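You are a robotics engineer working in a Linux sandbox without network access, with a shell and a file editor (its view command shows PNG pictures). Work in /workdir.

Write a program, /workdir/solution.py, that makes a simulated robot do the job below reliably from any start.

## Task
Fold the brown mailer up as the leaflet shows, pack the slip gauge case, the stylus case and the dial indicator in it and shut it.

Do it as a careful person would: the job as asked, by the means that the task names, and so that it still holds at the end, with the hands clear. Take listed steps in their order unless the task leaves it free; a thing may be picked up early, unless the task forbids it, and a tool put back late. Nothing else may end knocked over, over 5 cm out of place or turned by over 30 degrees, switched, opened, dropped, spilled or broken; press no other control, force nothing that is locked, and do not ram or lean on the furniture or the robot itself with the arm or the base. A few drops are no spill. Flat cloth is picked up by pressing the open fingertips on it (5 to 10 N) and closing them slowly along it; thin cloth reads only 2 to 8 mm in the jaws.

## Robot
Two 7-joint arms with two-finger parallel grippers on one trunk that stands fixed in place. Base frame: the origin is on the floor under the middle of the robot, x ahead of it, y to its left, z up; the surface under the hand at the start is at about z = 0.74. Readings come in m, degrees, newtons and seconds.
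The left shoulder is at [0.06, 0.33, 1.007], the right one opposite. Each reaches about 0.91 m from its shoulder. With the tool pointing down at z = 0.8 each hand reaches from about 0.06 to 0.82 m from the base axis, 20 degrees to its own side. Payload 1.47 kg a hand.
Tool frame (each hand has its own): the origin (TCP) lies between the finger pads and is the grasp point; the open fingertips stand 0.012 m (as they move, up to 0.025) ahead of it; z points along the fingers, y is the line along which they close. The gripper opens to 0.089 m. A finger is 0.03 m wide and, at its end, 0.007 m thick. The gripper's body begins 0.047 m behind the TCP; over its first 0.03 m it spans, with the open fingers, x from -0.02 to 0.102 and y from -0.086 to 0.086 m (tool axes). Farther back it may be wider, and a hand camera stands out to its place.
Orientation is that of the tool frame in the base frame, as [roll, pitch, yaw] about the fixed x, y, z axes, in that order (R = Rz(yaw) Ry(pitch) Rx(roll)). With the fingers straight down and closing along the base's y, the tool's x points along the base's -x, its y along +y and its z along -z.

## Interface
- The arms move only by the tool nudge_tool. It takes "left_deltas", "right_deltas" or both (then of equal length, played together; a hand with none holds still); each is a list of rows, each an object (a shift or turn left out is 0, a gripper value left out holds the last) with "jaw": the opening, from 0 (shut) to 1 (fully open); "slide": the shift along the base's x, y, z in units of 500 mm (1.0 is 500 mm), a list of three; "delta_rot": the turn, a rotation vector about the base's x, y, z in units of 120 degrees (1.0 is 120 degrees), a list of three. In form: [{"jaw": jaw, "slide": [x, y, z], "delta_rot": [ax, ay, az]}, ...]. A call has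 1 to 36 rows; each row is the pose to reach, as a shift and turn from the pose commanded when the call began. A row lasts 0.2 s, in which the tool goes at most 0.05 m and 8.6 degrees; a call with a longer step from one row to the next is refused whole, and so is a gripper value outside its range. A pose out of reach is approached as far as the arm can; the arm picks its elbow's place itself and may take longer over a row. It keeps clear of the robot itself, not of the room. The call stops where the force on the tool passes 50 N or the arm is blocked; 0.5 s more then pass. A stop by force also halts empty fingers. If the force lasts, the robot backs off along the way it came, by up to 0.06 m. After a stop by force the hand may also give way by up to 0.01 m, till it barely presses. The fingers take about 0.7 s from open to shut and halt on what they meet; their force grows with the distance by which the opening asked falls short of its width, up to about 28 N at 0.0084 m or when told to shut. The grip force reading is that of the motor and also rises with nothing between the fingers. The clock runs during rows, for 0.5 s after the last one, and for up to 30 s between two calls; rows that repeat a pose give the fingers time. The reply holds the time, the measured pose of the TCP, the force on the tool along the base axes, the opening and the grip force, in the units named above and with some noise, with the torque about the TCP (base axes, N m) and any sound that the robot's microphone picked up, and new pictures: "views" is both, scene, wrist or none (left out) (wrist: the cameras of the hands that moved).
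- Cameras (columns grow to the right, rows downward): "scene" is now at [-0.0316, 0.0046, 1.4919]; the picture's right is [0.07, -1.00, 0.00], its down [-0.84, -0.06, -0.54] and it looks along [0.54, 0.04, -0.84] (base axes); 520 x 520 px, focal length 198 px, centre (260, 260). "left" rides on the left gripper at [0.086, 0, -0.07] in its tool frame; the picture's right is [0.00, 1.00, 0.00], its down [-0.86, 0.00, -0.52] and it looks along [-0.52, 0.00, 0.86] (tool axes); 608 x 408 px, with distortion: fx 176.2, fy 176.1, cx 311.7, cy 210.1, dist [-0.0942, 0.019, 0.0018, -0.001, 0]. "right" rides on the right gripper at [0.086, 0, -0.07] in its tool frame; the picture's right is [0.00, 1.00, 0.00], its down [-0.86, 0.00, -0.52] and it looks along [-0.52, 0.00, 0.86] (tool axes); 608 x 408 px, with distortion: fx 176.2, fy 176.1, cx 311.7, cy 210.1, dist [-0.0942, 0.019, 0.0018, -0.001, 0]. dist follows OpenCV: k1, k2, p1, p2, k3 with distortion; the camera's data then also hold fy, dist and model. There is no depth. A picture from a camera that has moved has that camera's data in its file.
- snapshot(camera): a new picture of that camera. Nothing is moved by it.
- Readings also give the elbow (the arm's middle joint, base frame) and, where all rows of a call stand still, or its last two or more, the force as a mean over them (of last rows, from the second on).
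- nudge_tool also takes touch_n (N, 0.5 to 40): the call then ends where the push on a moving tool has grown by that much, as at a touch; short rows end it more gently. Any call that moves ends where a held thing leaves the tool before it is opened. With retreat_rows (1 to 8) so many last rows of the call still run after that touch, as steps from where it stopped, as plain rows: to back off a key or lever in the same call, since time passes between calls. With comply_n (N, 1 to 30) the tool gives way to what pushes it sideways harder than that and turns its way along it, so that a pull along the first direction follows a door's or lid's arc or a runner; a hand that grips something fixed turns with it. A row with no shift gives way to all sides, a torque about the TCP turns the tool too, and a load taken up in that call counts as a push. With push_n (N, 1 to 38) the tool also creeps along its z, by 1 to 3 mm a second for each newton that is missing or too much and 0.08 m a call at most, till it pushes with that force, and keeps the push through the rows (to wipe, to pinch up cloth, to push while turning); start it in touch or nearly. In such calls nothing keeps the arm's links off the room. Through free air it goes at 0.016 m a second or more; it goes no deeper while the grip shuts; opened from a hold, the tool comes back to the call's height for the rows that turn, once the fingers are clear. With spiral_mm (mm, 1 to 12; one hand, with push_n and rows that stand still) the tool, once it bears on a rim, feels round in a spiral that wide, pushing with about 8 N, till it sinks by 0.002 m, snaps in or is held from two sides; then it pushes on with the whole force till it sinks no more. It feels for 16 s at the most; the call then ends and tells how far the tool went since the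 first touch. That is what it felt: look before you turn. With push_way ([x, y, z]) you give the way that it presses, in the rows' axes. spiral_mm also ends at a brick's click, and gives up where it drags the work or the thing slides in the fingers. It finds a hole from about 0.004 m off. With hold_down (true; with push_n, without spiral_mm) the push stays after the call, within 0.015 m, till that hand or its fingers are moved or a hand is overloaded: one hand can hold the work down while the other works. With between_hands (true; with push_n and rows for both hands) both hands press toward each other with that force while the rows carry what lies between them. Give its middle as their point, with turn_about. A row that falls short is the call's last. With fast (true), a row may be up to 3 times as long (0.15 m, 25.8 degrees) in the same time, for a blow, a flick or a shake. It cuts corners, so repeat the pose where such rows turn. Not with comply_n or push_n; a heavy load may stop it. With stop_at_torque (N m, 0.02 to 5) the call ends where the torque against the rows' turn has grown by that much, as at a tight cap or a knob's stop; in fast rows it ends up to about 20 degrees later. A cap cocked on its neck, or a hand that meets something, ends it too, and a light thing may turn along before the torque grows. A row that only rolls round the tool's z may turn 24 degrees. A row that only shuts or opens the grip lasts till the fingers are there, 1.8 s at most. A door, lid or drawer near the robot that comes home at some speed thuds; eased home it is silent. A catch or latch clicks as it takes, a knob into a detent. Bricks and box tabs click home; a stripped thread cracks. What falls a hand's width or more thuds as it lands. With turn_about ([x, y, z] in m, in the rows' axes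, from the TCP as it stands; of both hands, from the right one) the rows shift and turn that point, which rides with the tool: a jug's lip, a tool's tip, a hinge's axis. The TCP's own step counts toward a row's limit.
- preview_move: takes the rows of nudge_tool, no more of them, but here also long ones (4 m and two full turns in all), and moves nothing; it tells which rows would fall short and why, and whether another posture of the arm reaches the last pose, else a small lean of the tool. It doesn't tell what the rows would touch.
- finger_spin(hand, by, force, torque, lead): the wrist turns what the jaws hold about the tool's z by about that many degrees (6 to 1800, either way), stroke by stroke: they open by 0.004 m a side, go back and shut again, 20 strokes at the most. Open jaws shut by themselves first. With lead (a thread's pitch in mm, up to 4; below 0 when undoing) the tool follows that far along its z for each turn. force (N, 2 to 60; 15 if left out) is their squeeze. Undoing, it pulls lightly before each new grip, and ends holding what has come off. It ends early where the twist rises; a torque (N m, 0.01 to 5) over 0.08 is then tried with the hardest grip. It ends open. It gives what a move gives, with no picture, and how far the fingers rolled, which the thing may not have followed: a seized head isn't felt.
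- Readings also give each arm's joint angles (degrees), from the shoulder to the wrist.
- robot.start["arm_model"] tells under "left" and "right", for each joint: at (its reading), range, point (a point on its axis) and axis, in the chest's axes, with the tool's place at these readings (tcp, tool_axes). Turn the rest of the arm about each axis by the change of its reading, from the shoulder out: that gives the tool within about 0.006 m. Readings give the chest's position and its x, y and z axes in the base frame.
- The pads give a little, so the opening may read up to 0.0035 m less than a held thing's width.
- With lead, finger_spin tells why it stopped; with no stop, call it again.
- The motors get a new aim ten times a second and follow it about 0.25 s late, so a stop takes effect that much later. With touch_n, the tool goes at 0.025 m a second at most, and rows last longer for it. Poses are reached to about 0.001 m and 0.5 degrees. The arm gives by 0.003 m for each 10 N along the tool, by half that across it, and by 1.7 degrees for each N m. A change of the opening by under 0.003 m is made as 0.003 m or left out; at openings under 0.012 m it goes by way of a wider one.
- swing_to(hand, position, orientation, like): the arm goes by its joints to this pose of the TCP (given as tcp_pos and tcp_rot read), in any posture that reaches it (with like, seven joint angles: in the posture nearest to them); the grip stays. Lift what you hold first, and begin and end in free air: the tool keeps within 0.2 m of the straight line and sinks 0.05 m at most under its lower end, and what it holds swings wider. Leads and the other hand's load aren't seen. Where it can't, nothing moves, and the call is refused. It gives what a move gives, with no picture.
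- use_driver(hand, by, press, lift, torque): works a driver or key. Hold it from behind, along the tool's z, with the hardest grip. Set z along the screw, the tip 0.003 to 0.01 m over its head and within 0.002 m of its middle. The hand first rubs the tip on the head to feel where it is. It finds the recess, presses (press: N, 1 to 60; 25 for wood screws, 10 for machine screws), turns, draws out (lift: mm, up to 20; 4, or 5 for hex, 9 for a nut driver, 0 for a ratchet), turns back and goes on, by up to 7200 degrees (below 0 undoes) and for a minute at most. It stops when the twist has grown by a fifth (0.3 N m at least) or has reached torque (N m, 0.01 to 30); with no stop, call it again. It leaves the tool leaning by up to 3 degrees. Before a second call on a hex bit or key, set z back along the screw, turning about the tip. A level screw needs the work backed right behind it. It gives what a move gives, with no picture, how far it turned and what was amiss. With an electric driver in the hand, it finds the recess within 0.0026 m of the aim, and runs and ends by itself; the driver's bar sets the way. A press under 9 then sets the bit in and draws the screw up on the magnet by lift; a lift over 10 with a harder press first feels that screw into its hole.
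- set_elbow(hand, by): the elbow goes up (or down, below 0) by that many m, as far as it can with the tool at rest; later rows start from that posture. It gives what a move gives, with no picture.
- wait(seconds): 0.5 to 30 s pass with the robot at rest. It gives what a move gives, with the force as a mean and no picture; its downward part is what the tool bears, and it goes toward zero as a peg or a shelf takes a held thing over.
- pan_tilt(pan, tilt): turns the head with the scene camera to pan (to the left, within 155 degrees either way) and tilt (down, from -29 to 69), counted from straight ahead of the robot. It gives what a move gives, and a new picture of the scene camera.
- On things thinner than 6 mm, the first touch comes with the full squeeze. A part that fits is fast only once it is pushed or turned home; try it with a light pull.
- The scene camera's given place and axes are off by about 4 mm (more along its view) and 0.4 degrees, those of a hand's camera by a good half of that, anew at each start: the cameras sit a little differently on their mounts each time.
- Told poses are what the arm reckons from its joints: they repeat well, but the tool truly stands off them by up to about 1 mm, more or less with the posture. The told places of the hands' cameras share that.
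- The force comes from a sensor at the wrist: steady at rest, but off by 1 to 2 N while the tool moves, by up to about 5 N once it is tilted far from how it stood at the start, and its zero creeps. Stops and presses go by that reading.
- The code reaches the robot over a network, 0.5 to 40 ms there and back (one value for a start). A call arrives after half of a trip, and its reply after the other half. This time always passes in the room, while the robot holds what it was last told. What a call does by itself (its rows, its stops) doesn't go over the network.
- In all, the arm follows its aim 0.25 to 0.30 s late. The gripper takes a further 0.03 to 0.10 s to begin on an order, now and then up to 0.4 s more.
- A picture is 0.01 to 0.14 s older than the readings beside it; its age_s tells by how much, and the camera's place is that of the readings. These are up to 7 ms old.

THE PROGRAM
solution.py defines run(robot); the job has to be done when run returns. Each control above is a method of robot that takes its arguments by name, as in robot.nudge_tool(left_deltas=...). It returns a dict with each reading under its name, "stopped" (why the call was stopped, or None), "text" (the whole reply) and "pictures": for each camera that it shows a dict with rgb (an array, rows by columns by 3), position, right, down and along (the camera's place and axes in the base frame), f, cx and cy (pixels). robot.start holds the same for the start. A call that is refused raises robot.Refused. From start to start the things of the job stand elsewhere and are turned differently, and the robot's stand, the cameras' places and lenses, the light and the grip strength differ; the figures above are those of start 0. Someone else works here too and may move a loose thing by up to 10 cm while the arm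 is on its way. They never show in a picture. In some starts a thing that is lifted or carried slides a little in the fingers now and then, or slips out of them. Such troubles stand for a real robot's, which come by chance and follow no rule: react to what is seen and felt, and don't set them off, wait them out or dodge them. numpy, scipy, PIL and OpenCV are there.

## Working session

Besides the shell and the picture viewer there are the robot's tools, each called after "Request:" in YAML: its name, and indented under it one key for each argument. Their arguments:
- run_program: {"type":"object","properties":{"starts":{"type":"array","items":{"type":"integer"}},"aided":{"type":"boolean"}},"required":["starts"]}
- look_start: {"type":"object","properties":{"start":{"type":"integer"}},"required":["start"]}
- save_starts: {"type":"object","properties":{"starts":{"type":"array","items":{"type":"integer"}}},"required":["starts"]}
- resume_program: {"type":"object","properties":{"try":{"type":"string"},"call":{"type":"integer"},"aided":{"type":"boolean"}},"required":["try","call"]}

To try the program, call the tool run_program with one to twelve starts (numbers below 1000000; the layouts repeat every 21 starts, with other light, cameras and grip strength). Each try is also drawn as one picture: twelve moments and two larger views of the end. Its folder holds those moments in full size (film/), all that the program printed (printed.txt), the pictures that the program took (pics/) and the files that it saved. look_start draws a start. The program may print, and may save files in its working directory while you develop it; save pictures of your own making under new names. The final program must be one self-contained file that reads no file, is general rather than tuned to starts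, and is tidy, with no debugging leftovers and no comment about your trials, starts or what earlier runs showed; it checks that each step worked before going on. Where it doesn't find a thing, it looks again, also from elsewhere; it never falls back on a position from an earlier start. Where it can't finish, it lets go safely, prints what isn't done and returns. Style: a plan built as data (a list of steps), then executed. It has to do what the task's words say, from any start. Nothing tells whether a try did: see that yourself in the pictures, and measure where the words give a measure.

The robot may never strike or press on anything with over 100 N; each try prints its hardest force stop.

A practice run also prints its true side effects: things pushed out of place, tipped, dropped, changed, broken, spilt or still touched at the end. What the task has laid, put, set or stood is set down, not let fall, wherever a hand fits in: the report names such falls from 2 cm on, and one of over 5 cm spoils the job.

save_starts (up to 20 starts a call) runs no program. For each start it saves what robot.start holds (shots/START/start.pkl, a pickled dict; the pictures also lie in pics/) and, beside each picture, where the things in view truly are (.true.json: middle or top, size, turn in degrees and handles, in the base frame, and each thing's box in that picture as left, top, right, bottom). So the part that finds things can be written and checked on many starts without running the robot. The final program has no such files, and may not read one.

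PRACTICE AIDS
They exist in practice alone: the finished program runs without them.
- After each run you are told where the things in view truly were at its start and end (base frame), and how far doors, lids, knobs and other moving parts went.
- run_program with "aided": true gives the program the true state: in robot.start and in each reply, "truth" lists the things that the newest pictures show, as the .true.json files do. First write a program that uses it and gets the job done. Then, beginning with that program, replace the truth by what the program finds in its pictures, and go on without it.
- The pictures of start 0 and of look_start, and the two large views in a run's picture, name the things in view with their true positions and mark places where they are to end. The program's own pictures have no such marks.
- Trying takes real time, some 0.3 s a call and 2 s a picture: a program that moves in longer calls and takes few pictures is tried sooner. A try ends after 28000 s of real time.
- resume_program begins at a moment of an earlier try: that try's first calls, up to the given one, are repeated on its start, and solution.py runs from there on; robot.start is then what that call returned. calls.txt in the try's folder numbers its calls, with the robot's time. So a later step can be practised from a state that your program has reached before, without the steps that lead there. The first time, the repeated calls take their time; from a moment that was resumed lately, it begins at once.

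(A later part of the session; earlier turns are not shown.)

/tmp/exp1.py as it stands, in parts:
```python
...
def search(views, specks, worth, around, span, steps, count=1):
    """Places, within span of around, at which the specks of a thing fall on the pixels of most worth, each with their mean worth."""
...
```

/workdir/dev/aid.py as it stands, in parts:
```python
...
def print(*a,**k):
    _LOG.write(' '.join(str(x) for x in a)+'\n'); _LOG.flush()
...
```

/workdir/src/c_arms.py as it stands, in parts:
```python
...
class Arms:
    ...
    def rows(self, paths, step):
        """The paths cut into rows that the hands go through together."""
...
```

```bash
python3 /workdir/dev/sum.py 069 | grep -v "  packed\|^. site\|END real\|NOTE lid" | cut -c1-170
```

```text
## 069_start218
1 STOP stopped in row 6 (right hand): the held thing left the tool; the commanded pose is now the measured one
1 <run_path>.Trouble: the slip gauge case slipped out of the fingers
1 failed t28 L(-119,89,228)F(-0,-0,0)w89 R(271,-303,27)F(0,-0,-1)w0 B(2,0,1;0)  
1 STOP stopped in row 12 (right hand): the held thing left the tool; the commanded pose is now the measured one
1 <run_path>.Trouble: the stylus case slipped out of the fingers
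1 failed t72 L(-118,90,228)F(0,0,0)w89 R(513,-246,10)F(0,-1,0)w0 B(2,0,1;0)  
1   astray right [-1.4 -1.8 -2. ] 0.2 0.5 139.7
3 arc t179 L(-32,-128,21)F(-2,-13,-0)w0 R(-16,52,4)F(1,4,22)w0 B(-2,10,1;-1) fw=18 
3   astray left [ 7.8 -1.3  3.4] 1.4 0.3 180.2
3 push t185 L(-30,-131,0)F(-2,-14,6)w0 R(-16,52,4)F(1,5,22)w0 B(-2,10,1;-1)  
4 eased t224 L(-30,-7,5)F(-5,-4,21)w0 R(91,181,74)F(1,-1,-0)w0 B(-4,3,1;3) bw=40 
8   fit 6 [496.1  -8.  -89.5  90.2] [0.2 0.7 0.2 2.1] 355 195
8   fit 5 [496.4  -5.2 -89.   87.6] [0.2 0.9 0.1 2.2] 282 235
8   fit 5 [601.5  37.2  48.1  85.6] [3.6 3.1 1.8 8. ] 26 319
8 checked t366 P(495.0,-10.0,-90.0) front wall~88 back wall~86 lid~3 B(0.0,-2.0,3.0;0)t1 bw=87 fw=90 riw=7 row=13 rwt=8 
12   fit 6 [496.3 -11.6 -90.5  89.6] [0.3 0.5 0.2 1.6] 195 189
12   fit 5 [ 509.9   43.  -104.4   89. ] [1.  3.9 1.  8. ] 47 294
12   fit 5 [513.   -9.6 -88.1  91. ] [5.3 0.8 1.2 3.8] 30 266
12 checked t407 P(495.0,-10.0,-90.0) front wall~89 back wall~89 lid~3 B(0.0,-1.0,4.0;0)t1 bw=88 fw=90 liw=6 low=13 lwt=7 
20 pinched t565 L(-107,38,146)F(-3,0,0)w3 R(107,38,146)F(3,-1,-1)w3 B(-0,2,1;4) llw=46 rlw=55 
21 NOTE skew 3.5605837768387687
24 entered t612 L(-25,-22,85)F(-1,-2,4)w44 R(95,12,69)F(2,-2,15)w0 B(-0,7,1;-1) lid=67 tf=115  QLIM
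moves ppsps walls [90.6, 86.9] errs 0.5,0.9 0.0,-0.5 0.3,-0.7 0.4,-0.5 0.7,-0.6 -0.1,0.4 0.0,0.3 0.8,-1.3 0.6,-0.5 -0.1,-1.7 0.8,-1.8 0.5,-2.1 0.8,-2.0 0.8,-2.0 0.6,-2.1 
## 069_start219
1   items {'slip': array([ 485., -479.,  -57.]), 'styl': None, 'dial': array([545., 453.,  54.])}
1   items {'slip': array([ 485., -479.,  -57.]), 'styl': None, 'dial': array([545., 453.,  54.])}
3 arc t111 L(-32,-128,20)F(-3,-13,-1)w0 R(-16,51,4)F(0,6,21)w0 B(-2,9,1;-1) fw=18 
3   astray left [ 8.8 -2.1  4.9] 1.3 0.3 112.4
3 push t116 L(-30,-131,0)F(-2,-15,8)w0 R(-17,51,4)F(1,6,21)w0 B(-2,9,1;-1) fw=2 
8   fit 6 [496.2  -7.4 -89.7  87.9] [0.2 0.5 0.1 1.7] 275 177
8   fit 5 [496.4  -7.  -89.1  88.2] [0.2 0.7 0.1 1.8] 308 221
8   fit 5 [496.4  -6.6 -89.1  87.7] [0.3 0.6 0.2 1.7] 306 230
8 checked t294 P(495.0,-10.0,-90.0) front wall~88 back wall~86 lid~3 B(0.0,-1.0,3.0;0)t1 bw=87 fw=90 riw=7 row=14 rwt=8 
12   fit 6 [497.7 -11.7 -90.5  88.7] [0.3 0.6 0.2 1.6] 271 198
12   fit 5 [ 518.4    2.4 -106.8   89. ] [2.  1.3 1.6 8. ] 47 344
12   fit 5 [518.8 -21.1 103.5  94.4] [1.7 0.9 1.3 3.4] 66 331
12 checked t332 P(495.0,-10.0,-90.0) front wall~89 back wall~89 lid~3 B(0.0,1.0,4.0;0)t1 bw=88 fw=90 liw=7 low=13 lwt=8 riw=89 
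18   hover stylus case [ 664. -479.  -55.] None [ 639. -564.  -56.] [  -3.   32.  -11.   97.   -2.   44. -135.]
21 NOTE skew -0.2413930796872279
24 entered t551 L(-24,-22,85)F(-1,-2,4)w45 R(93,12,71)F(1,-2,15)w0 B(1,6,1;-1) lid=66 riw=89 rwt=90 tf=117  QLIM
moves ppps walls [90.2, 87.4] errs -0.8,0.9 -0.1,-0.8 -0.7,-1.2 -0.4,-1.3 1.0,-0.8 -0.3,-0.3 -0.2,-0.1 -0.0,-1.1 -0.2,-0.4 0.9,-0.7 0.1,-1.3 -0.4,-1.9 0.2,-1.9 0.0,-2.0 -
## 069_start220
1   astray left [-1.4 -0.1 -2.3] 0.3 0.2 78.3
3   astray left [ 8.4 -1.3  4.6] 1.6 0.3 128.6
3 push t133 L(-30,-131,0)F(-1,-15,7)w0 R(-16,51,4)F(1,4,22)w0 B(0,10,1;-1)  
8   fit 6 [495.8  -7.8 -89.9  85.6] [0.3 0.6 0.1 1.7] 287 208
8   fit 5 [496.4 -31.3 -89.2  85. ] [0.4 2.9 0.2 8. ] 220 334
8   fit 5 [495.5  -7.8 -90.   85.3] [0.3 0.6 0.1 1.7] 255 213
8 checked t316 P(495.0,-10.0,-90.0) front wall~88 back wall~85 lid~3 B(1.0,-1.0,3.0;0)t1 bw=87 fw=91 riw=7 row=13 rwt=8 
12   fit 6 [496.6 -10.1 -90.3  90.8] [0.3 0.6 0.2 1.7] 283 239
12   fit 5 [496.8  34.1 -90.5  89. ] [0.4 9.7 0.3 8. ] 163 337
12   fit 5 [496.8  31.8 -90.3  89. ] [ 0.3 11.1  0.3  8. ] 166 339
12 checked t354 P(495.0,-10.0,-90.0) front wall~89 back wall~89 lid~3 B(-1.0,-1.0,3.0;0)t1 bw=88 fw=90 liw=7 low=13 lwt=8 
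20 bitten t502 L(-117,52,146)F(-2,0,0)w23 R(117,52,146)F(2,0,-0)w22 B(5,1,2;-1) llw=17 rlw=17 
20 pinched t509 L(-108,39,146)F(-3,0,0)w3 R(107,38,147)F(3,-1,-0)w3 B(-0,3,1;-4) llw=54 rlw=46 
21 NOTE skew -3.7349589263247935
24 entered t554 L(-24,-21,85)F(-1,-1,3)w44 R(94,12,71)F(1,-3,16)w0 B(-1,6,1;-1) lid=66 tf=119  QLIM
moves pppss walls [90.5, 86.7] errs -0.3,0.6 1.2,-0.2 0.5,-0.6 0.4,-0.4 0.9,0.4 0.6,-0.2 0.4,-0.4 0.5,-0.6 0.7,-0.8 2.2,-0.2 0.6,-1.5 1.0,-1.3 1.2,-1.2 1.0,-1.2 1.0,-1.2 
## 069_start221
1   astray right [1.1 0.1 3. ] 0.4 2.5 25.3
1   items {'slip': None, 'styl': array([ 522., -507.,  -56.]), 'dial': array([599., 180., 348.])}
1   items {'slip': None, 'styl': array([ 522., -507.,  -56.]), 'dial': array([581., 416., 234.])}
1   items {'slip': None, 'styl': array([ 522., -507.,  -56.]), 'dial': array([581., 417., 234.])}
1   items {'slip': None, 'styl': array([ 523., -507.,  -56.]), 'dial': array([582., 418., 234.])}
3 arc t132 L(-32,-128,20)F(-3,-13,-1)w0 R(-17,51,6)F(1,4,21)w0 B(-3,9,1;-1) fw=18 
3   astray left [ 7.8 -2.   4.9] 1.4 0.2 133.1
3 push t137 L(-30,-143,-1)F(-2,-14,6)w0 R(-17,51,6)F(2,3,23)w0 B(-3,9,1;-1) fw=3 
3 <run_path>.Trouble: the front wall does not stay up
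3 failed t151 L(-146,-58,180)F(0,-0,-0)w89 R(145,-54,180)F(0,0,-0)w89 B(-1,-0,2;0)  
3 arc t176 L(-31,-128,20)F(-2,-13,-0)w0 R(-17,51,6)F(1,5,21)w0 B(-2,9,1;-1) fw=20 
3   astray left [ 9.5 -1.   4.3] 1.2 0.3 177.6
3 push t182 L(-30,-131,-0)F(-2,-14,4)w0 R(-17,51,6)F(1,5,21)w0 B(-2,9,1;-1)  
8   fit 6 [494.5 -39.1 -89.9  91.9] [0.2 0.7 0.1 3.4] 242 173
8   fit 5 [494.5 -33.  -90.   83.7] [0.2 3.3 0.1 5.7] 203 292
8   fit 5 [494.5 -38.   90.1  87.9] [0.2 0.9 0.1 2.4] 241 214
8 checked t365 P(495.0,-40.0,-90.0) front wall~88 back wall~85 lid~3 B(1.0,-2.0,3.0;0)t1 bw=86 fw=89 riw=7 row=14 rwt=8 
12   fit 6 [495.6 -40.9 -90.4  93.1] [0.3 0.5 0.2 1.7] 218 224
12   fit 5 [ 517.1  -24.7 -108.1   89. ] [1.8 1.1 1.5 8. ] 53 387
12   fit 5 [542.2 -71.8 157.4  89. ] [1.1 2.8 1.8 8. ] 26 361
12 checked t405 P(495.0,-40.0,-90.0) front wall~89 back wall~89 lid~3 B(-1.0,0.0,4.0;0)t1 bw=88 fw=89 liw=6 low=13 lwt=7 
18   hover stylus case [ 523. -507.  -55.] None [ 583. -505.  124.] [ -24.   11.    5.  130.  -13.   32. -134.]
21 NOTE skew 0.547178675057495
22 astride t595 L(-87,-19,90)F(-0,-0,0)w3 R(57,-63,157)F(1,-1,2)w40 B(1,5,1;0) lid=52 
24 entered t623 L(-24,-21,85)F(-0,-1,3)w44 R(94,12,73)F(1,-1,15)w0 B(1,7,1;-1) lid=66 tf=118  QLIM
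moves pppss walls [89.4, 86.5] errs -0.3,0.4 -0.8,-0.6 -1.4,-0.1 -1.2,-0.2 -0.6,-0.1 -0.7,0.1 -1.0,-0.4 -0.9,-0.4 -1.1,-0.0 -0.8,-0.2 -1.3,-0.1 -0.1,-0.8 0.5,-1.8 -0.4,-2
## 069_start222
1   hover stylus case [ 484. -222.  -33.] None [ 425. -296.  138.] [ -13.    5.   28.  136.   -8.   38. -125.]
1   items {'slip': None, 'styl': array([ 491., -478.,  -57.]), 'dial': array([546., 423., 345.])}
3 arc t177 L(-32,-130,20)F(-3,-13,-1)w0 R(-17,51,4)F(2,4,20)w0 B(-2,9,1;-0) fw=17 
3   astray left [ 8.1 -1.9  5.3] 1.6 0.5 178.3
3 push t183 L(-30,-132,0)F(-1,-14,7)w0 R(-17,51,4)F(3,4,22)w0 B(-2,10,1;-0)  
8   fit 6 [495.3  -6.1 -89.7  85.5] [0.2 0.7 0.1 1.7] 409 179
8   fit 5 [495.7  -5.5 -89.3  85.5] [0.2 0.8 0.2 1.8] 318 209
8   fit 5 [495.3  -6.4  90.4  90.8] [0.2 0.7 0.1 1.3] 339 196
8 checked t368 P(495.0,-10.0,-90.0) front wall~88 back wall~86 lid~3 B(-1.0,-2.0,3.0;0)t1 bw=87 fw=89 riw=7 row=14 rwt=8 
12   fit 6 [497.  -13.1 -90.7  87.4] [0.2 0.4 0.2 1.4] 240 185
12   fit 5 [ 539.    74.3 -125.6   89. ] [2.  4.1 1.9 8. ] 11 367
12   fit 5 [497.  -13.1 -90.7  87.9] [0.2 0.4 0.2 1.4] 237 182
12 checked t408 P(495.0,-10.0,-90.0) front wall~89 back wall~89 lid~3 B(0.0,-1.0,3.0;0)t1 bw=88 fw=89 liw=7 low=13 lwt=8 
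17 STOP stopped in row 13 (right hand): the held thing left the tool; the commanded pose is now the measured one
17 <run_path>.Trouble: the slip gauge case slipped out of the fingers
17 failed t460 L(-289,-41,200)F(0,0,0)w89 R(210,-19,30)F(1,-0,-1)w0 B(0,-2,1;0) 
21 NOTE skew -0.740034007245967
24 entered t648 L(-24,-21,85)F(-1,1,5)w46 R(93,11,72)F(1,-1,15)w0 B(-0,5,1;-1) lid=66 riw=89 tf=119  QLIM
moves ppssssss walls [89.2, 87.0] errs 0.9,-0.4 -0.3,-0.4 -1.2,-0.6 -1.1,-0.5 0.1,-0.4 -0.7,-0.2 -0.6,-0.1 -0.2,-1.2 -1.0,-0.8 0.5,-0.7 -0.5,-0.8 0.1,-1.6 0.2,-1.6 0.3,-1
## 069_start223
1   astray left [-2.  -0.5 -2.3] 0.2 0.3 97.0
3   astray left [ 9.  -1.9  4.4] 1.7 0.3 138.3
3 push t143 L(-30,-131,0)F(-1,-14,5)w0 R(-16,52,5)F(2,6,21)w0 B(-1,10,1;-1)  
3   astray left [ 2.4  0.3 -0.9] 0.4 0.4 147.4
8   fit 6 [468.6 -70.1 -89.6  88. ] [0.2 0.6 0.1 1.8] 270 172
8   fit 5 [469.  -69.7 -89.5  88.2] [0.2 0.7 0.1 1.9] 242 177
8   fit 5 [783.5 259.8  39.7  85.7] [11.1 10.1  4.4  8. ] 3 253
8 checked t323 P(470.0,-70.0,-90.0) front wall~88 back wall~85 lid~3 B(1.0,-2.0,3.0;0)t1 bw=87 fw=89 riw=7 row=14 rwt=7 
12   fit 6 [471.  -70.8 -90.3  91.9] [0.3 0.5 0.2 1.7] 225 253
12   fit 5 [ 488.7  -25.3 -108.4   89. ] [1.3 4.7 1.1 8. ] 33 356
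12   fit 5 [ 558.6 -111.6  140.5   89.1] [7.5 9.7 3.2 5.9] 14 379
12 checked t363 P(470.0,-70.0,-90.0) front wall~89 back wall~89 lid~3 B(-1.0,-1.0,4.0;0)t1 bw=88 fw=89 liw=7 low=13 lwt=8 
20 bitten t514 L(-116,53,145)F(-2,0,-0)w23 R(117,53,146)F(2,1,0)w22 B(5,2,2;-1) llw=17 rlw=17 
20 pinched t521 L(-107,40,145)F(-2,0,-1)w3 R(108,39,146)F(3,0,0)w3 B(1,3,1;-3) llw=53 rlw=46 
21 NOTE skew -2.5055269230434334
24 entered t566 L(-25,-22,83)F(0,-3,2)w43 R(95,11,70)F(2,0,15)w0 B(-2,6,1;-1) lid=68 tf=119  QLIM
moves pppss walls [89.5, 87.0] errs -2.0,0.7 -0.5,0.2 -0.3,-0.4 -0.4,-0.1 1.0,0.9 0.1,0.5 0.1,0.6 0.6,0.0 -0.4,0.9 0.3,0.5 0.7,-0.6 0.3,-1.4 1.0,-1.3 0.2,-1.4 0.2,-1.5 0.
## 069_start224
1   items {'slip': None, 'styl': array([ 444., -292.,  -54.]), 'dial': array([526., 347., 246.])}
1   items {'slip': None, 'styl': array([ 445., -292.,  -54.]), 'dial': array([524., 452., 237.])}
1   items {'slip': None, 'styl': array([ 448., -485.,  -59.]), 'dial': array([524., 452., 237.])}
1   items {'slip': None, 'styl': array([ 447., -484.,  -59.]), 'dial': array([525., 451., 237.])}
3   astray left [ 8.6 -1.5  4.3] 1.2 0.6 112.7
3 push t118 L(-29,-131,0)F(-1,-13,6)w0 R(-16,51,5)F(1,6,21)w0 B(-2,10,1;-1)  
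8   fit 6 [494.4  -6.9 -90.2  84.9] [0.4 0.5 0.2 1.8] 233 186
8   fit 5 [495.   -5.4 -89.3  84.5] [0.4 0.8 0.2 2. ] 240 258
8   fit 5 [494.8  -6.2 -89.4  85. ] [0.4 0.5 0.2 1.9] 246 232
8 checked t298 P(495.0,-10.0,-90.0) front wall~88 back wall~85 lid~3 B(0.0,-1.0,3.0;0)t1 bw=87 fw=87 riw=7 row=14 rwt=8 
12   fit 6 [496.3 -11.2 -90.3  92.4] [0.3 0.4 0.2 1.7] 228 228
12   fit 5 [ 520.   -21.1 -107.8   89. ] [3.3 2.1 2.6 8. ] 25 351
12   fit 5 [519.9 -23.7 105.6  89. ] [1.9 0.9 1.3 7.6] 67 364
12 checked t337 P(495.0,-10.0,-90.0) front wall~89 back wall~89 lid~3 B(-1.0,0.0,3.0;0)t1 bw=88 fw=87 liw=7 low=13 lwt=8 
21 NOTE skew 0.45951129453339945
24 entered t532 L(-24,-21,85)F(-0,-2,4)w45 R(93,11,72)F(-1,-1,14)w0 B(0,7,1;-1) lid=67 tf=116  QLIM
24   astray left [-5.2  0.8 -6.9] 1.1 1.0 541.2
moves ppps walls [87.5, 87.4] errs -2.8,2.7 0.1,0.9 -0.5,-0.3 -0.4,-0.0 -0.6,0.3 -0.9,1.0 -0.8,1.2 -1.3,0.0 -1.2,0.2 -1.0,0.6 0.2,-1.2 -1.1,-1.1 -0.5,-0.9 -0.5,-1.0 -0.6,
## 069_start225
1   hover dial indicator [580. 236. 324.] None [543. 192. -36.] [ 14.  18.  -4. 118.   5.  40. -30.]
3 push t143 L(-30,-135,-0)F(-3,-13,6)w0 R(-16,48,3)F(2,1,21)w0 B(-3,6,1;-0)  
3 arc t145 L(-32,-129,20)F(-3,-13,-1)w0 R(-16,51,3)F(1,5,21)w0 B(-3,9,1;-1) fw=18 
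3   astray left [ 8.2 -1.9  4.7] 1.5 0.3 146.6
3 push t152 L(-30,-132,-0)F(-1,-15,6)w0 R(-16,51,3)F(1,5,21)w0 B(-3,9,1;-1)  
3   astray left [2.2 0.7 1.6] 0.3 0.2 155.8
7 <run_path>.Trouble: the walls do not come upright
7 failed t322 L(-96,-0,12)F(0,0,2)w3 R(144,-61,181)F(0,0,0)w89 B(-1,-1,2;0) 
8   fit 6 [485.9  -7.1 -89.9  88.4] [0.2 0.8 0.2 2.3] 284 196
8   fit 5 [486.   -6.8 -90.1  88.2] [0.2 0.7 0.1 2.3] 263 192
8   fit 5 [485.9  -6.8  90.2  90.5] [0.2 0.7 0.2 2.5] 293 194
8 checked t370 P(485.0,-10.0,-90.0) front wall~88 back wall~86 lid~3 B(-1.0,-1.0,3.0;0)t1 bw=87 fw=92 riw=6 row=13 rwt=7 
9 roll110 t382 L(-96,-2,10)F(-1,-1,0)w3 R(78,-25,41)F(1,-0,3)w54 B(-1,-1,2;0) fw=91 riw=39 row=90 rwt=72 
12   fit 6 [486.7 -13.4 -90.6  88.5] [0.3 0.6 0.2 1.6] 218 168
12   fit 5 [ 500.7   45.6 -105.2   95.2] [0.9 2.2 0.8 3.3] 51 308
12   fit 5 [555.8 -15.5 133.6  89. ] [1.5 1.4 0.7 8. ] 36 378
12 checked t410 P(485.0,-10.0,-90.0) front wall~89 back wall~89 lid~3 B(1.0,0.0,3.0;0)t1 bw=88 fw=91 liw=7 low=13 lwt=8 riw=91 rwt=90 
20 pinched t571 L(-107,38,145)F(-2,-0,-1)w3 R(107,38,145)F(3,-0,0)w3 B(-1,2,1;3) llw=46 riw=91 rlw=54 rwt=88 
21 NOTE skew 3.1269750743614964
24 tucked t619 L(-24,-16,103)F(-1,-4,3)w42 R(95,11,70)F(2,-1,14)w0 B(0,8,1;-2) lid=58 riw=91 rwt=88 tf=116 
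24 entered t620 L(-23,-23,84)F(0,-2,2)w44 R(95,11,70)F(2,-0,14)w0 B(0,8,1;-2) lid=68 riw=91 rwt=88 tf=114  QLIM
24 turned t622 L(-24,-39,98)F(-1,3,3)w69 R(95,11,70)F(2,-1,14)w0 B(0,8,1;-2) lid=70 riw=91 rwt=88 tf=103 
24 pressed t627 L(-23,-40,67)F(-0,5,7)w71 R(94,11,70)F(2,-1,14)w0 B(0,8,1;-2) lid=91 riw=91 rwt=88 tf=89 
moves ppsss walls [91.6, 87.4] errs -2.4,-0.6 -1.5,0.1 -1.5,0.4 -1.9,0.6 -1.2,-0.5 -1.2,0.4 -1.4,0.8 -0.8,-0.4 -1.4,-0.4 -0.5,-1.5 -0.7,-1.0 -0.7,-0.4 -0.5,-1.6 -1.0,-0.3
## 069_start226
1   items {'slip': array([ 486., -486.,  -57.]), 'styl': None, 'dial': array([560., 452.,  57.])}
1   items {'slip': array([ 486., -487.,  -57.]), 'styl': None, 'dial': array([560., 452.,  57.])}
3   astray left [ 8.9 -1.9  4.8] 1.4 0.2 119.0
3 push t124 L(-31,-131,0)F(-3,-14,7)w0 R(-16,51,5)F(0,5,21)w0 B(-0,10,1;-1)  
4 eased t162 L(-29,-6,5)F(-4,-4,21)w0 R(92,181,73)F(2,0,0)w0 B(-4,3,1;3) bw=40 rlw=3 
8   fit 6 [494.8  -8.2 -90.2  86.8] [0.2 0.6 0.1 2. ] 357 167
8   fit 5 [495.  -25.4 -89.7  84.9] [0.2 2.1 0.1 8. ] 310 322
8   fit 5 [494.9  -7.6 -89.8  86.4] [0.2 0.6 0.1 1.9] 387 205
8 checked t307 P(495.0,-10.0,-90.0) front wall~88 back wall~85 lid~3 B(1.0,-1.0,3.0;0)t1 bw=86 fw=90 riw=7 row=14 rwt=8 
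12   fit 6 [494.9 -10.2 -90.1  93.5] [0.3 0.5 0.2 1.8] 297 229
12   fit 5 [ 508.    29.7 -104.    91.5] [1.2 3.4 1.  5. ] 43 366
12   fit 5 [ 531.5  -49.5 -179.9   92.2] [0.3 0.7 0.3 3.6] 100 325
12 checked t347 P(495.0,-10.0,-90.0) front wall~89 back wall~89 lid~3 B(0.0,-1.0,3.0;0)t1 bw=88 fw=90 liw=7 low=14 lwt=7 
21 NOTE skew 1.7381042583607922
24 entered t552 L(-24,-22,85)F(0,-1,3)w46 R(95,11,71)F(1,0,14)w0 B(-1,6,1;-1) lid=67 tf=116  QLIM
moves ppps walls [90.4, 86.3] errs -1.8,-0.7 0.3,0.5 1.3,0.3 1.2,0.4 0.5,0.3 0.0,0.6 0.2,0.8 0.8,-0.2 0.2,0.7 0.3,0.8 1.6,-1.1 1.4,-1.0 1.3,-1.1 1.4,-0.7 1.2,-0.7 1.2,-0.
## 069_start227
1   items {'slip': array([ 475., -324.,  -94.]), 'styl': None, 'dial': array([602., 326., 315.])}
1   items {'slip': array([ 476., -324.,  -94.]), 'styl': None, 'dial': array([586., 444., 237.])}
1   items {'slip': array([ 482., -484.,  -58.]), 'styl': None, 'dial': array([586., 445., 237.])}
1   items {'slip': array([ 481., -483.,  -58.]), 'styl': None, 'dial': array([587., 445., 234.])}
3 arc t124 L(-32,-128,20)F(-2,-13,-1)w0 R(-16,52,4)F(0,5,21)w0 B(-1,9,1;-1) fw=17 
3   astray left [ 8.2 -2.2  4.6] 1.5 0.4 124.8
3 push t130 L(-31,-131,-2)F(-1,-13,2)w0 R(-16,52,4)F(0,5,21)w0 B(-1,10,2;-1) fw=-0 
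3   astray left [ 2.6  0.2 -0.4] 0.4 0.4 134.0
4 eased t169 L(-29,-6,5)F(-5,-3,21)w0 R(92,182,74)F(-0,0,-0)w0 B(-4,4,1;3) bw=40 
8   fit 6 [494.5  -7.2 -89.3  87.3] [0.2 0.9 0.1 2.1] 375 192
8   fit 5 [494.6  -6.4 -89.3  86.5] [0.2 0.8 0.1 2.1] 391 191
8   fit 5 [494.5  -6.4 -89.8  85.9] [0.2 1.  0.1 2.2] 375 175
8 checked t314 P(495.0,-10.0,-90.0) front wall~88 back wall~86 lid~3 B(0.0,-1.0,3.0;0)t1 bw=87 fw=88 riw=7 row=13 rwt=8 
12   fit 6 [497.3  -9.8 -90.5  84. ] [0.3 0.6 0.2 1.3] 242 285
12   fit 5 [497.2 -10.7 -90.6  84.6] [0.3 0.7 0.2 1.3] 240 259
12   fit 5 [497.3  -9.8 -90.6  84. ] [0.3 0.6 0.2 1.3] 241 284
12 checked t351 P(495.0,-10.0,-90.0) front wall~89 back wall~89 lid~3 B(0.0,1.0,4.0;0)t1 bw=88 fw=88 liw=6 low=13 lwt=7 
19   hover dial indicator [588. 449. 234.] None [ 596.  393. -126.] [   3.   19.  -14.  119.   -4.   35. -133.]
21 NOTE skew 0.4969539576497368
24 entered t576 L(-24,-21,85)F(-0,-0,3)w44 R(94,11,71)F(0,-1,15)w0 B(0,5,1;-1) lid=67 tf=120  QLIM
moves ppps walls [87.9, 87.0] errs -2.7,1.0 -0.4,-0.3 0.4,-0.5 0.0,-0.2 -0.1,0.1 -0.4,-0.0 -0.5,0.1 0.8,-1.1 -0.2,0.2 0.4,0.9 0.5,-0.4 -0.5,-0.3 -0.6,0.0 -0.5,-0.0 -0.5,-
## 069_start228
1   hover dial indicator [632. 361.  36.] None [564. 334.  40.] [   4.   26.   -7.  106.    1.   45. -147.]
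1   items {'slip': array([ 556., -488.,  -56.]), 'styl': array([ 465., -567.,  -59.]), 'dial': None}
1   astray left [-0.9 -0.6 -2.9] 0.2 0.2 93.5
1   items {'slip': array([ 555., -488.,  -56.]), 'styl': array([ 465., -567.,  -59.]), 'dial': None}
1   items {'slip': array([ 554., -487.,  -56.]), 'styl': array([ 464., -567.,  -59.]), 'dial': None}
1   items {'slip': array([ 555., -487.,  -56.]), 'styl': array([ 464., -566.,  -58.]), 'dial': None}
3 arc t192 L(-32,-128,20)F(-2,-13,-1)w0 R(-17,52,4)F(2,4,22)w0 B(-1,10,1;-1) fw=18 
3   astray left [ 8.5 -2.6  4. ] 1.5 0.1 193.8
3 push t199 L(-31,-130,-2)F(-0,-14,2)w0 R(-17,52,4)F(1,5,21)w0 B(-1,10,1;-1)  
4 eased t239 L(-29,-6,5)F(-6,-4,22)w0 R(92,181,74)F(0,-0,0)w0 B(-5,6,1;3) bw=41 
8   fit 6 [496.4  -7.9 -89.9  86.3] [0.2 0.7 0.1 1.9] 366 162
8   fit 5 [496.4  -6.  -89.6  84.1] [0.2 1.1 0.2 2.4] 401 221
8   fit 5 [496.4  -7.5 -89.9  85.9] [0.2 0.8 0.1 2. ] 368 163
8 checked t383 P(495.0,-10.0,-90.0) front wall~88 back wall~85 lid~3 B(1.0,0.0,3.0;0)t1 bw=86 fw=89 riw=7 row=14 rwt=8 
12   fit 6 [495.3  -9.1 -90.1  84.8] [0.2 0.6 0.2 0.9] 258 247
12   fit 5 [ 506.9   31.1 -102.7   97.5] [0.9 2.3 0.8 1.1] 76 307
12   fit 5 [495.3  -9.2 -90.1  84.8] [0.2 0.6 0.2 0.9] 257 244
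12 checked t422 P(495.0,-10.0,-90.0) front wall~89 back wall~89 lid~3 B(0.0,0.0,4.0;0)t1 bw=88 fw=89 liw=7 low=13 lwt=8 
21 NOTE skew -0.700053706706683
24 entered t624 L(-24,-21,85)F(-0,-1,4)w44 R(93,12,72)F(1,-2,14)w0 B(0,5,1;-0) lid=66 tf=119  QLIM
moves pppssssss walls [88.7, 86.1] errs -1.9,-0.7 0.0,0.0 -0.6,1.3 -0.5,1.9 0.9,1.3 -0.5,0.6 -0.4,0.8 -0.4,1.3 0.2,0.9 0.8,1.6 0.7,0.9 -0.1,-0.2 0.3,0.0 0.5,0.0 0.4,-0.1 
## 069_start229
1   items {'slip': array([ 513., -477.,  -57.]), 'styl': None, 'dial': array([590., 450., 237.])}
1   items {'slip': array([ 513., -477.,  -57.]), 'styl': None, 'dial': array([588., 449., 237.])}
3   astray left [ 8.  -1.6  3.8] 1.2 0.4 125.4
3 push t130 L(-30,-131,0)F(-3,-13,6)w0 R(-16,52,5)F(1,4,22)w0 B(0,9,1;-1)  
8   fit 6 [494.8  -7.5 -89.5  85.3] [0.5 0.7 0.2 2. ] 188 196
8   fit 5 [495.9  -6.4 -88.4  86. ] [0.5 0.7 0.3 2. ] 207 255
8   fit 5 [496.1  -6.7 -89.2  86.1] [0.8 0.8 0.3 2.1] 156 192
8 checked t312 P(495.0,-10.0,-90.0) front wall~88 back wall~85 lid~3 B(1.0,-1.0,4.0;0)t1 bw=86 fw=89 riw=7 row=14 rwt=8 
12   fit 6 [497.4 -11.7 -90.5  91.2] [0.3 0.5 0.2 1.7] 195 214
12   fit 5 [522.8  -7.5 -84.2  93. ] [8.9 2.1 3.5 4.8] 24 296
12   fit 5 [515.9  -7.5 -84.1  87.4] [5.4 1.1 1.9 2.2] 47 277
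12 checked t352 P(495.0,-10.0,-90.0) front wall~89 back wall~89 lid~3 B(0.0,0.0,3.0;0)t1 bw=88 fw=89 liw=7 low=14 lwt=8 riw=89 
21   fit 6 [499.   -6.7 -90.4   2.6  47.9  52.3] [0.4 0.6 0.3 0.6 2.6 2.6] 294 73
21 NOTE skew -0.0016413394431680217
24 entered t559 L(-25,-21,84)F(-1,-1,5)w45 R(93,11,72)F(1,-1,14)w0 B(-2,7,1;-2) lid=68 riw=89 rwt=90 tf=116  QLIM
moves ppps walls [89.5, 85.9] errs -1.7,-3.3 1.5,-0.5 2.2,0.3 2.0,0.6 1.3,0.5 0.6,0.2 0.7,0.6 0.8,0.6 0.2,-0.4 0.0,-1.1 0.5,-1.9 1.3,-2.3 1.8,-2.1 1.9,-1.9 1.3,-1.7 1.7,-
```

```bash
cd /workdir/runs; cat > /workdir/dev/sq.py <<'E'
import sys,glob,re
for run in sys.argv[1:]:
  for d in sorted(glob.glob(f'/workdir/runs/{run}*')):
    try: L=open(d+'/log.txt').read().split('\n')
    except OSError: continue
    on=False; rows=[]
    for l in L:
        if l.startswith('=='):
            if on and rows:
                fines=[r for r in rows if r.startswith('   fine')]; fits=[r for r in rows if r.startswith('  fit')]
                g=lambda r: re.search(r'fine (\[[^]]*\]) (\[[^]]*\]) \S+ (\[[^]]*\]) (.*)',r).groups()
                est=[re.search(r'\[([^]]*)\]',f)[1].split()[-1] for f in fits]
                if len(fines)>2: print(d[-12:], 'est',est, 'astride',g(fines[0])[2], 'pinched',g(fines[1])[2], 'push1',g(fines[2])[2], 'end',g(fines[-1])[2], len(fines)-3, 'tip',g(fines[1])[0],'B',g(fines[1])[3])
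            on='set the walls square' in l; rows=[]
        elif on: rows.append(l)
E
python3 /workdir/dev/sq.py 05 062 069 | cut -c1-230
```

```text
/051_start12 est ['74.7', '72.4', '86.9'] astride [75.1, 73.2] pinched [75.0, 73.2] push1 [78.7, 76.4] end [89.4, 88.7] 4 tip [-95.4   1.4  28.2] B [-1.2 -1.3  2. ]
/051_start13 est ['74.8', '73.1', '83.3', '78.3', '75.1', '84.7'] astride [75.0, 73.4] pinched [74.9, 73.4] push1 [87.0, 84.1] end [89.6, 86.5] 8 tip [-95.    0.3  29.1] B [ 0.1 -0.7  2. ]
/051_start14 est ['74.5', '72.6', '86.9'] astride [74.3, 73.5] pinched [74.3, 73.5] push1 [86.9, 84.8] end [90.7, 88.5] 3 tip [-95.1   1.4  27.2] B [-0.6 -0.   2. ]
/051_start15 est ['75.3', '73.2', '86.8'] astride [75.0, 73.7] pinched [75.0, 73.7] push1 [86.6, 84.0] end [90.8, 88.0] 4 tip [-95.1   1.1  26.4] B [-0.2  1.2  2. ]
/051_start16 est ['75.3', '73.1', '85.9'] astride [74.9, 73.5] pinched [74.9, 73.5] push1 [86.6, 83.9] end [89.9, 87.0] 3 tip [-94.7   1.6  27.3] B [0.1 0.2 2. ]
/051_start19 est ['74.7', '72.5', '85.9'] astride [74.2, 73.2] pinched [74.2, 73.2] push1 [84.3, 83.3] end [88.3, 87.0] 4 tip [-95.4   0.7  28.3] B [-0.7  0.5  2. ]
s/051_start2 est ['74.6', '71.8', '86.2'] astride [73.6, 73.5] pinched [73.6, 73.4] push1 [83.7, 83.0] end [88.6, 87.6] 5 tip [-95.2   1.1  28.8] B [-0.3  0.   2. ]
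/051_start34 est ['73.9', '72.8', '84.8'] astride [74.7, 73.4] pinched [74.7, 73.3] push1 [86.4, 82.9] end [90.2, 86.6] 4 tip [-95.5   0.1  28.1] B [-0.7  0.1  2. ]
s/051_start9 est ['75.2', '73.2', '84.5'] astride [75.5, 73.6] pinched [75.5, 73.6] push1 [85.2, 81.8] end [89.5, 85.8] 4 tip [-94.8   1.1  27.5] B [ 1. -1.  2.]
/055_start25 est ['75.2', '72.8', '85.4'] astride [75.1, 73.5] pinched [75.1, 73.5] push1 [80.8, 77.0] end [91.4, 87.1] 6 tip [-95.8   1.2  27.7] B [1.2 1.3 2. ]
/055_start26 est ['75.', '73.1', '85.9'] astride [74.7, 73.4] pinched [74.7, 73.3] push1 [85.3, 82.6] end [90.5, 87.5] 4 tip [-95.5   0.7  27. ] B [-0.5 -0.2  2. ]
/055_start30 est ['75.4', '73.2', '86.7'] astride [75.2, 73.6] pinched [75.1, 73.5] push1 [84.7, 81.7] end [90.6, 87.4] 5 tip [-95.4   1.5  27.2] B [-1.1  0.6  2. ]
/055_start36 est ['75.5', '73.3', '85.9'] astride [75.4, 73.4] pinched [75.4, 73.4] push1 [85.5, 82.2] end [91.0, 87.5] 5 tip [-95.1   1.2  27.5] B [-1.2  0.9  2. ]
/055_start40 est ['74.8', '72.8', '85.1'] astride [74.7, 73.5] pinched [74.7, 73.5] push1 [83.7, 81.2] end [88.9, 86.2] 4 tip [-94.9   0.8  27.5] B [0.1 0.1 2. ]
/055_start42 est ['75.4', '72.8', '85.'] astride [74.3, 73.6] pinched [74.3, 73.6] push1 [84.5, 82.4] end [88.8, 86.4] 4 tip [-94.6   0.9  27.6] B [-0.8 -0.4  2. ]
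/055_start43 est ['74.', '72.3', '84.7'] astride [74.1, 73.4] pinched [74.0, 73.3] push1 [86.5, 84.0] end [88.9, 86.3] 3 tip [-94.4   1.2  28.8] B [-0.1  1.9  2. ]
/055_start48 est ['75.', '73.1', '84.7'] astride [74.6, 73.4] pinched [74.6, 73.4] push1 [83.3, 80.8] end [89.3, 86.2] 5 tip [-95.9   1.3  27.8] B [0.2 0.1 2. ]
/055_start52 est ['74.8', '73.6', '84.9'] astride [76.0, 73.7] pinched [76.0, 73.7] push1 [87.0, 83.6] end [90.1, 86.6] 3 tip [-95.5   1.   26.6] B [ 0.2 -1.1  2. ]
/055_start55 est ['74.8', '72.2', '85.4'] astride [74.0, 73.5] pinched [74.0, 73.4] push1 [86.2, 84.7] end [88.9, 87.2] 3 tip [-94.9   1.3  28.6] B [ 1.6 -1.   2. ]
/055_start59 est ['75.', '72.7', '86.2'] astride [74.6, 74.2] pinched [74.6, 74.1] push1 [86.2, 84.2] end [90.0, 87.9] 3 tip [-94.6   1.4  27.6] B [ 0.7 -0.1  2. ]
057_start105 est ['75.9', '73.6', '85.2'] astride [75.5, 74.0] pinched [75.5, 74.0] push1 [85.8, 82.7] end [89.6, 86.3] 4 tip [-95.5   1.5  26.7] B [-0.6  0.4  2. ]
057_start106 est ['74.4', '72.7', '85.7'] astride [74.1, 73.3] pinched [74.1, 73.2] push1 [85.9, 83.4] end [90.0, 87.2] 4 tip [-95.2   1.3  27.8] B [1.4 0.3 2. ]
057_start107 est ['75.4', '72.4', '84.7'] astride [74.2, 73.5] pinched [74.1, 73.5] push1 [84.6, 82.4] end [88.6, 86.1] 4 tip [-95.4   1.1  28.5] B [0.5 1.9 2. ]
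057_start108 est ['74.5', '73.4', '84.9'] astride [75.8, 72.9] pinched [75.8, 72.9] push1 [87.0, 82.7] end [90.4, 85.9] 4 tip [-94.8   1.9  26.8] B [ 0.4 -0.4  2. ]
057_start109 est ['74.4', '72.2', '86.'] astride [73.9, 72.7] pinched [73.9, 72.7] push1 [81.7, 78.6] end [91.5, 87.8] 6 tip [-94.6   1.6  28.4] B [-0.   0.6  2. ]
057_start111 est ['74.7', '72.6', '86.1'] astride [74.9, 73.0] pinched [74.9, 73.0] push1 [79.5, 76.3] end [88.5, 87.9] 5 tip [-94.9   1.6  27.8] B [-0.5  0.8  2. ]
057_start112 est ['74.9', '73.1', '85.'] astride [74.7, 73.9] pinched [74.6, 73.8] push1 [84.7, 82.4] end [89.3, 86.8] 4 tip [-95.    1.3  27.1] B [ 0.1 -0.   2. ]
057_start113 est ['75.', '73.', '87.2'] astride [75.0, 73.6] pinched [74.9, 73.6] push1 [87.2, 84.8] end [90.9, 88.4] 4 tip [-94.9   1.7  28.2] B [-0.7  0.9  2. ]
057_start114 est ['74.5', '72.3', '84.9'] astride [74.1, 73.3] pinched [74.1, 73.2] push1 [85.2, 82.8] end [89.1, 86.5] 3 tip [-94.8   1.1  28.3] B [0.7 0.2 2. ]
057_start115 est ['75.2', '73.4', '83.9', '78.3', '75.4', '84.7'] astride [75.8, 73.4] pinched [75.8, 73.3] push1 [87.6, 83.0] end [90.2, 86.1] 9 tip [-95.    0.7  28.2] B [-0.  -0.2  2. ]
057_start116 est ['73.7', '72.5', '85.1'] astride [74.3, 73.0] pinched [74.3, 73.0] push1 [86.0, 83.2] end [89.5, 86.5] 3 tip [-95.7   0.9  28. ] B [-0.2  0.8  2. ]
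058_start110 est ['73.9', '71.5', '85.6'] astride [73.7, 72.7] pinched [73.6, 72.7] push1 [86.1, 83.4] end [90.1, 87.2] 4 tip [-94.9   1.4  29.5] B [ 0.4 -0.3  2. ]
058_start117 est ['74.8', '72.6', '84.9'] astride [74.3, 73.5] pinched [74.2, 73.5] push1 [85.3, 82.5] end [89.5, 86.6] 4 tip [-95.2   1.3  28.7] B [0.9 1.3 2. ]
058_start118 est ['74.5', '73.1', '86.4'] astride [75.3, 73.6] pinched [75.3, 73.6] push1 [84.4, 81.7] end [90.9, 87.9] 5 tip [-94.9   1.4  27.3] B [0.8 0.3 2. ]
058_start119 est ['74.4', '72.3', '86.3'] astride [73.8, 73.3] pinched [73.8, 73.3] push1 [85.8, 83.9] end [89.7, 87.8] 3 tip [-95.6   2.2  28.3] B [ 0.4 -0.1  2. ]
058_start120 est ['75.3', '73.4', '86.3'] astride [75.3, 73.7] pinched [75.3, 73.7] push1 [85.9, 82.7] end [90.6, 87.3] 4 tip [-94.6   1.4  27.1] B [-0.   0.9  2. ]
058_start121 est ['75.1', '73.', '86.8'] astride [75.1, 73.6] pinched [75.1, 73.6] push1 [86.4, 83.5] end [91.2, 88.2] 4 tip [-95.5   1.4  26.9] B [-0.4 -0.6  2. ]
058_start122 est ['75.8', '73.1', '84.1'] astride [75.0, 74.2] pinched [75.0, 74.0] push1 [84.5, 81.5] end [89.6, 86.2] 5 tip [-95.8   0.9  27.7] B [-1.1  1.6  2. ]
058_start123 est ['75.4', '73.2', '86.6'] astride [75.2, 73.8] pinched [75.1, 73.7] push1 [82.5, 79.6] end [91.3, 88.1] 5 tip [-94.6   1.5  27.2] B [0.4 0.9 2. ]
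058_start124 est ['74.5', '72.5', '85.2'] astride [74.8, 73.3] pinched [74.7, 73.2] push1 [86.1, 83.0] end [89.7, 86.5] 3 tip [-94.2   1.1  28.4] B [ 1.6 -0.9  2. ]
058_start131 est ['73.8', '72.3', '85.'] astride [74.3, 73.4] pinched [74.3, 73.3] push1 [85.9, 83.4] end [89.3, 86.7] 4 tip [-95.1   0.9  28.3] B [-0.8 -0.4  2. ]
058_start139 est ['73.9', '72.3', '85.3'] astride [74.2, 72.8] pinched [74.2, 72.8] push1 [84.2, 80.3] end [92.0, 87.8] 6 tip [-95.1   1.3  28.8] B [1.9 0.5 2. ]
058_start140 est ['74.5', '71.9', '85.2'] astride [74.1, 73.5] pinched [74.1, 73.4] push1 [86.2, 83.9] end [89.4, 87.0] 3 tip [-94.3   1.4  28.7] B [0.6 0.4 2. ]
062_start209 est ['75.', '73.4', '85.4'] astride [75.3, 73.7] pinched [75.3, 73.7] push1 [85.5, 82.5] end [89.7, 86.5] 4 tip [-94.5   1.1  27.3] B [ 0.9 -0.   2. ]
062_start211 est ['75.4', '73.1', '85.8'] astride [74.7, 73.7] pinched [74.8, 73.6] push1 [84.6, 81.8] end [90.6, 87.6] 4 tip [-95.5   1.7  28. ] B [0.  0.4 2. ]
062_start212 est ['74.8', '72.5', '85.5'] astride [74.6, 73.2] pinched [74.6, 73.2] push1 [85.7, 82.4] end [90.1, 86.6] 4 tip [-94.7   0.8  27.7] B [-0.5  0.3  2. ]
062_start213 est ['75.', '73.3', '85.4'] astride [74.9, 73.4] pinched [74.8, 73.4] push1 [86.8, 84.5] end [89.5, 87.1] 3 tip [-95.3   1.4  26.8] B [-1.1 -0.8  2. ]
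062_start214 est ['75.3', '74.', '83.8', '78.6', '75.6', '85.4'] astride [76.1, 74.1] pinched [76.1, 74.0] push1 [83.3, 80.0] end [90.7, 86.9] 13 tip [-95.    0.9  26.2] B [ 0.6 -1.1  2. ]
062_start215 est ['74.5', '72.3', '85.9'] astride [74.4, 73.5] pinched [74.4, 73.4] push1 [85.4, 82.8] end [90.5, 87.7] 4 tip [-95.2   1.3  28.4] B [-1.2 -0.6  2. ]
062_start216 est ['75.6', '73.5', '84.9'] astride [75.5, 73.8] pinched [75.5, 73.8] push1 [86.3, 83.1] end [89.3, 86.0] 3 tip [-95.6   0.7  27.8] B [-0.1 -0.5  2. ]
062_start217 est ['74.9', '72.9', '83.4', '78.7', '75.1', '85.6'] astride [74.8, 73.3] pinched [74.8, 73.2] push1 [81.4, 77.8] end [91.2, 87.3] 15 tip [-95.7   1.6  27.8] B [-0.   0.1  2. ]
069_start218 est ['75.3', '73.8', '85.6'] astride [75.4, 73.7] pinched [75.3, 73.7] push1 [85.8, 82.4] end [90.6, 86.9] 4 tip [-94.7   1.7  27.5] B [0.9 0.3 2. ]
069_start219 est ['74.3', '72.8', '86.'] astride [74.5, 73.2] pinched [74.5, 73.2] push1 [86.6, 83.8] end [90.2, 87.4] 4 tip [-95.    1.3  27.2] B [-0.1  0.3  2. ]
069_start220 est ['75.', '73.3', '85.'] astride [75.3, 73.4] pinched [75.1, 73.2] push1 [85.6, 82.1] end [90.5, 86.7] 4 tip [-95.4   1.9  27.9] B [ 1.2 -0.2  2. ]
069_start221 est ['74.5', '72.9', '85.4'] astride [75.3, 73.6] pinched [75.3, 73.5] push1 [88.3, 85.3] end [89.4, 86.5] 2 tip [-95.3   1.6  27.9] B [-0.1 -0.8  2. ]
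069_start222 est ['75.2', '72.7', '85.7'] astride [74.5, 73.5] pinched [74.5, 73.5] push1 [84.9, 82.9] end [89.2, 87.0] 3 tip [-94.8   1.7  27.8] B [-0.5  0.3  2. ]
069_start223 est ['74.9', '72.5', '85.5'] astride [74.5, 73.5] pinched [74.4, 73.5] push1 [89.6, 87.0] end [89.5, 87.0] 1 tip [-94.6   0.9  28.7] B [0.3 0.5 1. ]
069_start224 est ['74.7', '72.3', '85.4'] astride [73.8, 73.2] pinched [73.8, 73.1] push1 [77.6, 76.2] end [87.5, 87.4] 4 tip [-95.1   1.5  28.4] B [-1.  -0.4  2. ]
069_start225 est ['75.2', '73.8', '84.'] astride [75.6, 73.6] pinched [75.6, 73.6] push1 [85.7, 81.9] end [89.5, 85.5] 4 tip [-95.2   0.9  26.3] B [-0.5  2.5  2. ]
069_start225 est ['78.2', '76.', '85.8'] astride [77.8, 75.1] pinched [77.8, 75.1] push1 [85.6, 81.8] end [91.6, 87.4] 5 tip [-95.4   0.6  24.2] B [-0.5  2.4  2. ]
069_start226 est ['75.4', '73.5', '84.9'] astride [75.9, 73.7] pinched [75.9, 73.7] push1 [85.5, 81.8] end [90.4, 86.3] 4 tip [-95.1   1.2  27.7] B [ 1.3 -0.2  2. ]
069_start227 est ['76.', '72.8', '85.5'] astride [74.5, 74.3] pinched [74.5, 74.3] push1 [82.4, 81.7] end [87.9, 87.0] 4 tip [-95.    1.2  27.4] B [-0.6 -0.1  2. ]
069_start228 est ['75.4', '72.4', '84.6'] astride [74.3, 73.8] pinched [74.3, 73.8] push1 [85.1, 82.6] end [88.7, 86.1] 4 tip [-95.1   0.7  28.6] B [ 0.8 -0.4  2. ]
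069_start229 est ['75.4', '73.9', '84.6'] astride [75.7, 73.6] pinched [75.6, 73.6] push1 [86.4, 82.9] end [89.5, 85.9] 3 tip [-94.6   1.4  26.6] B [1.1 1.9 2. ]
```

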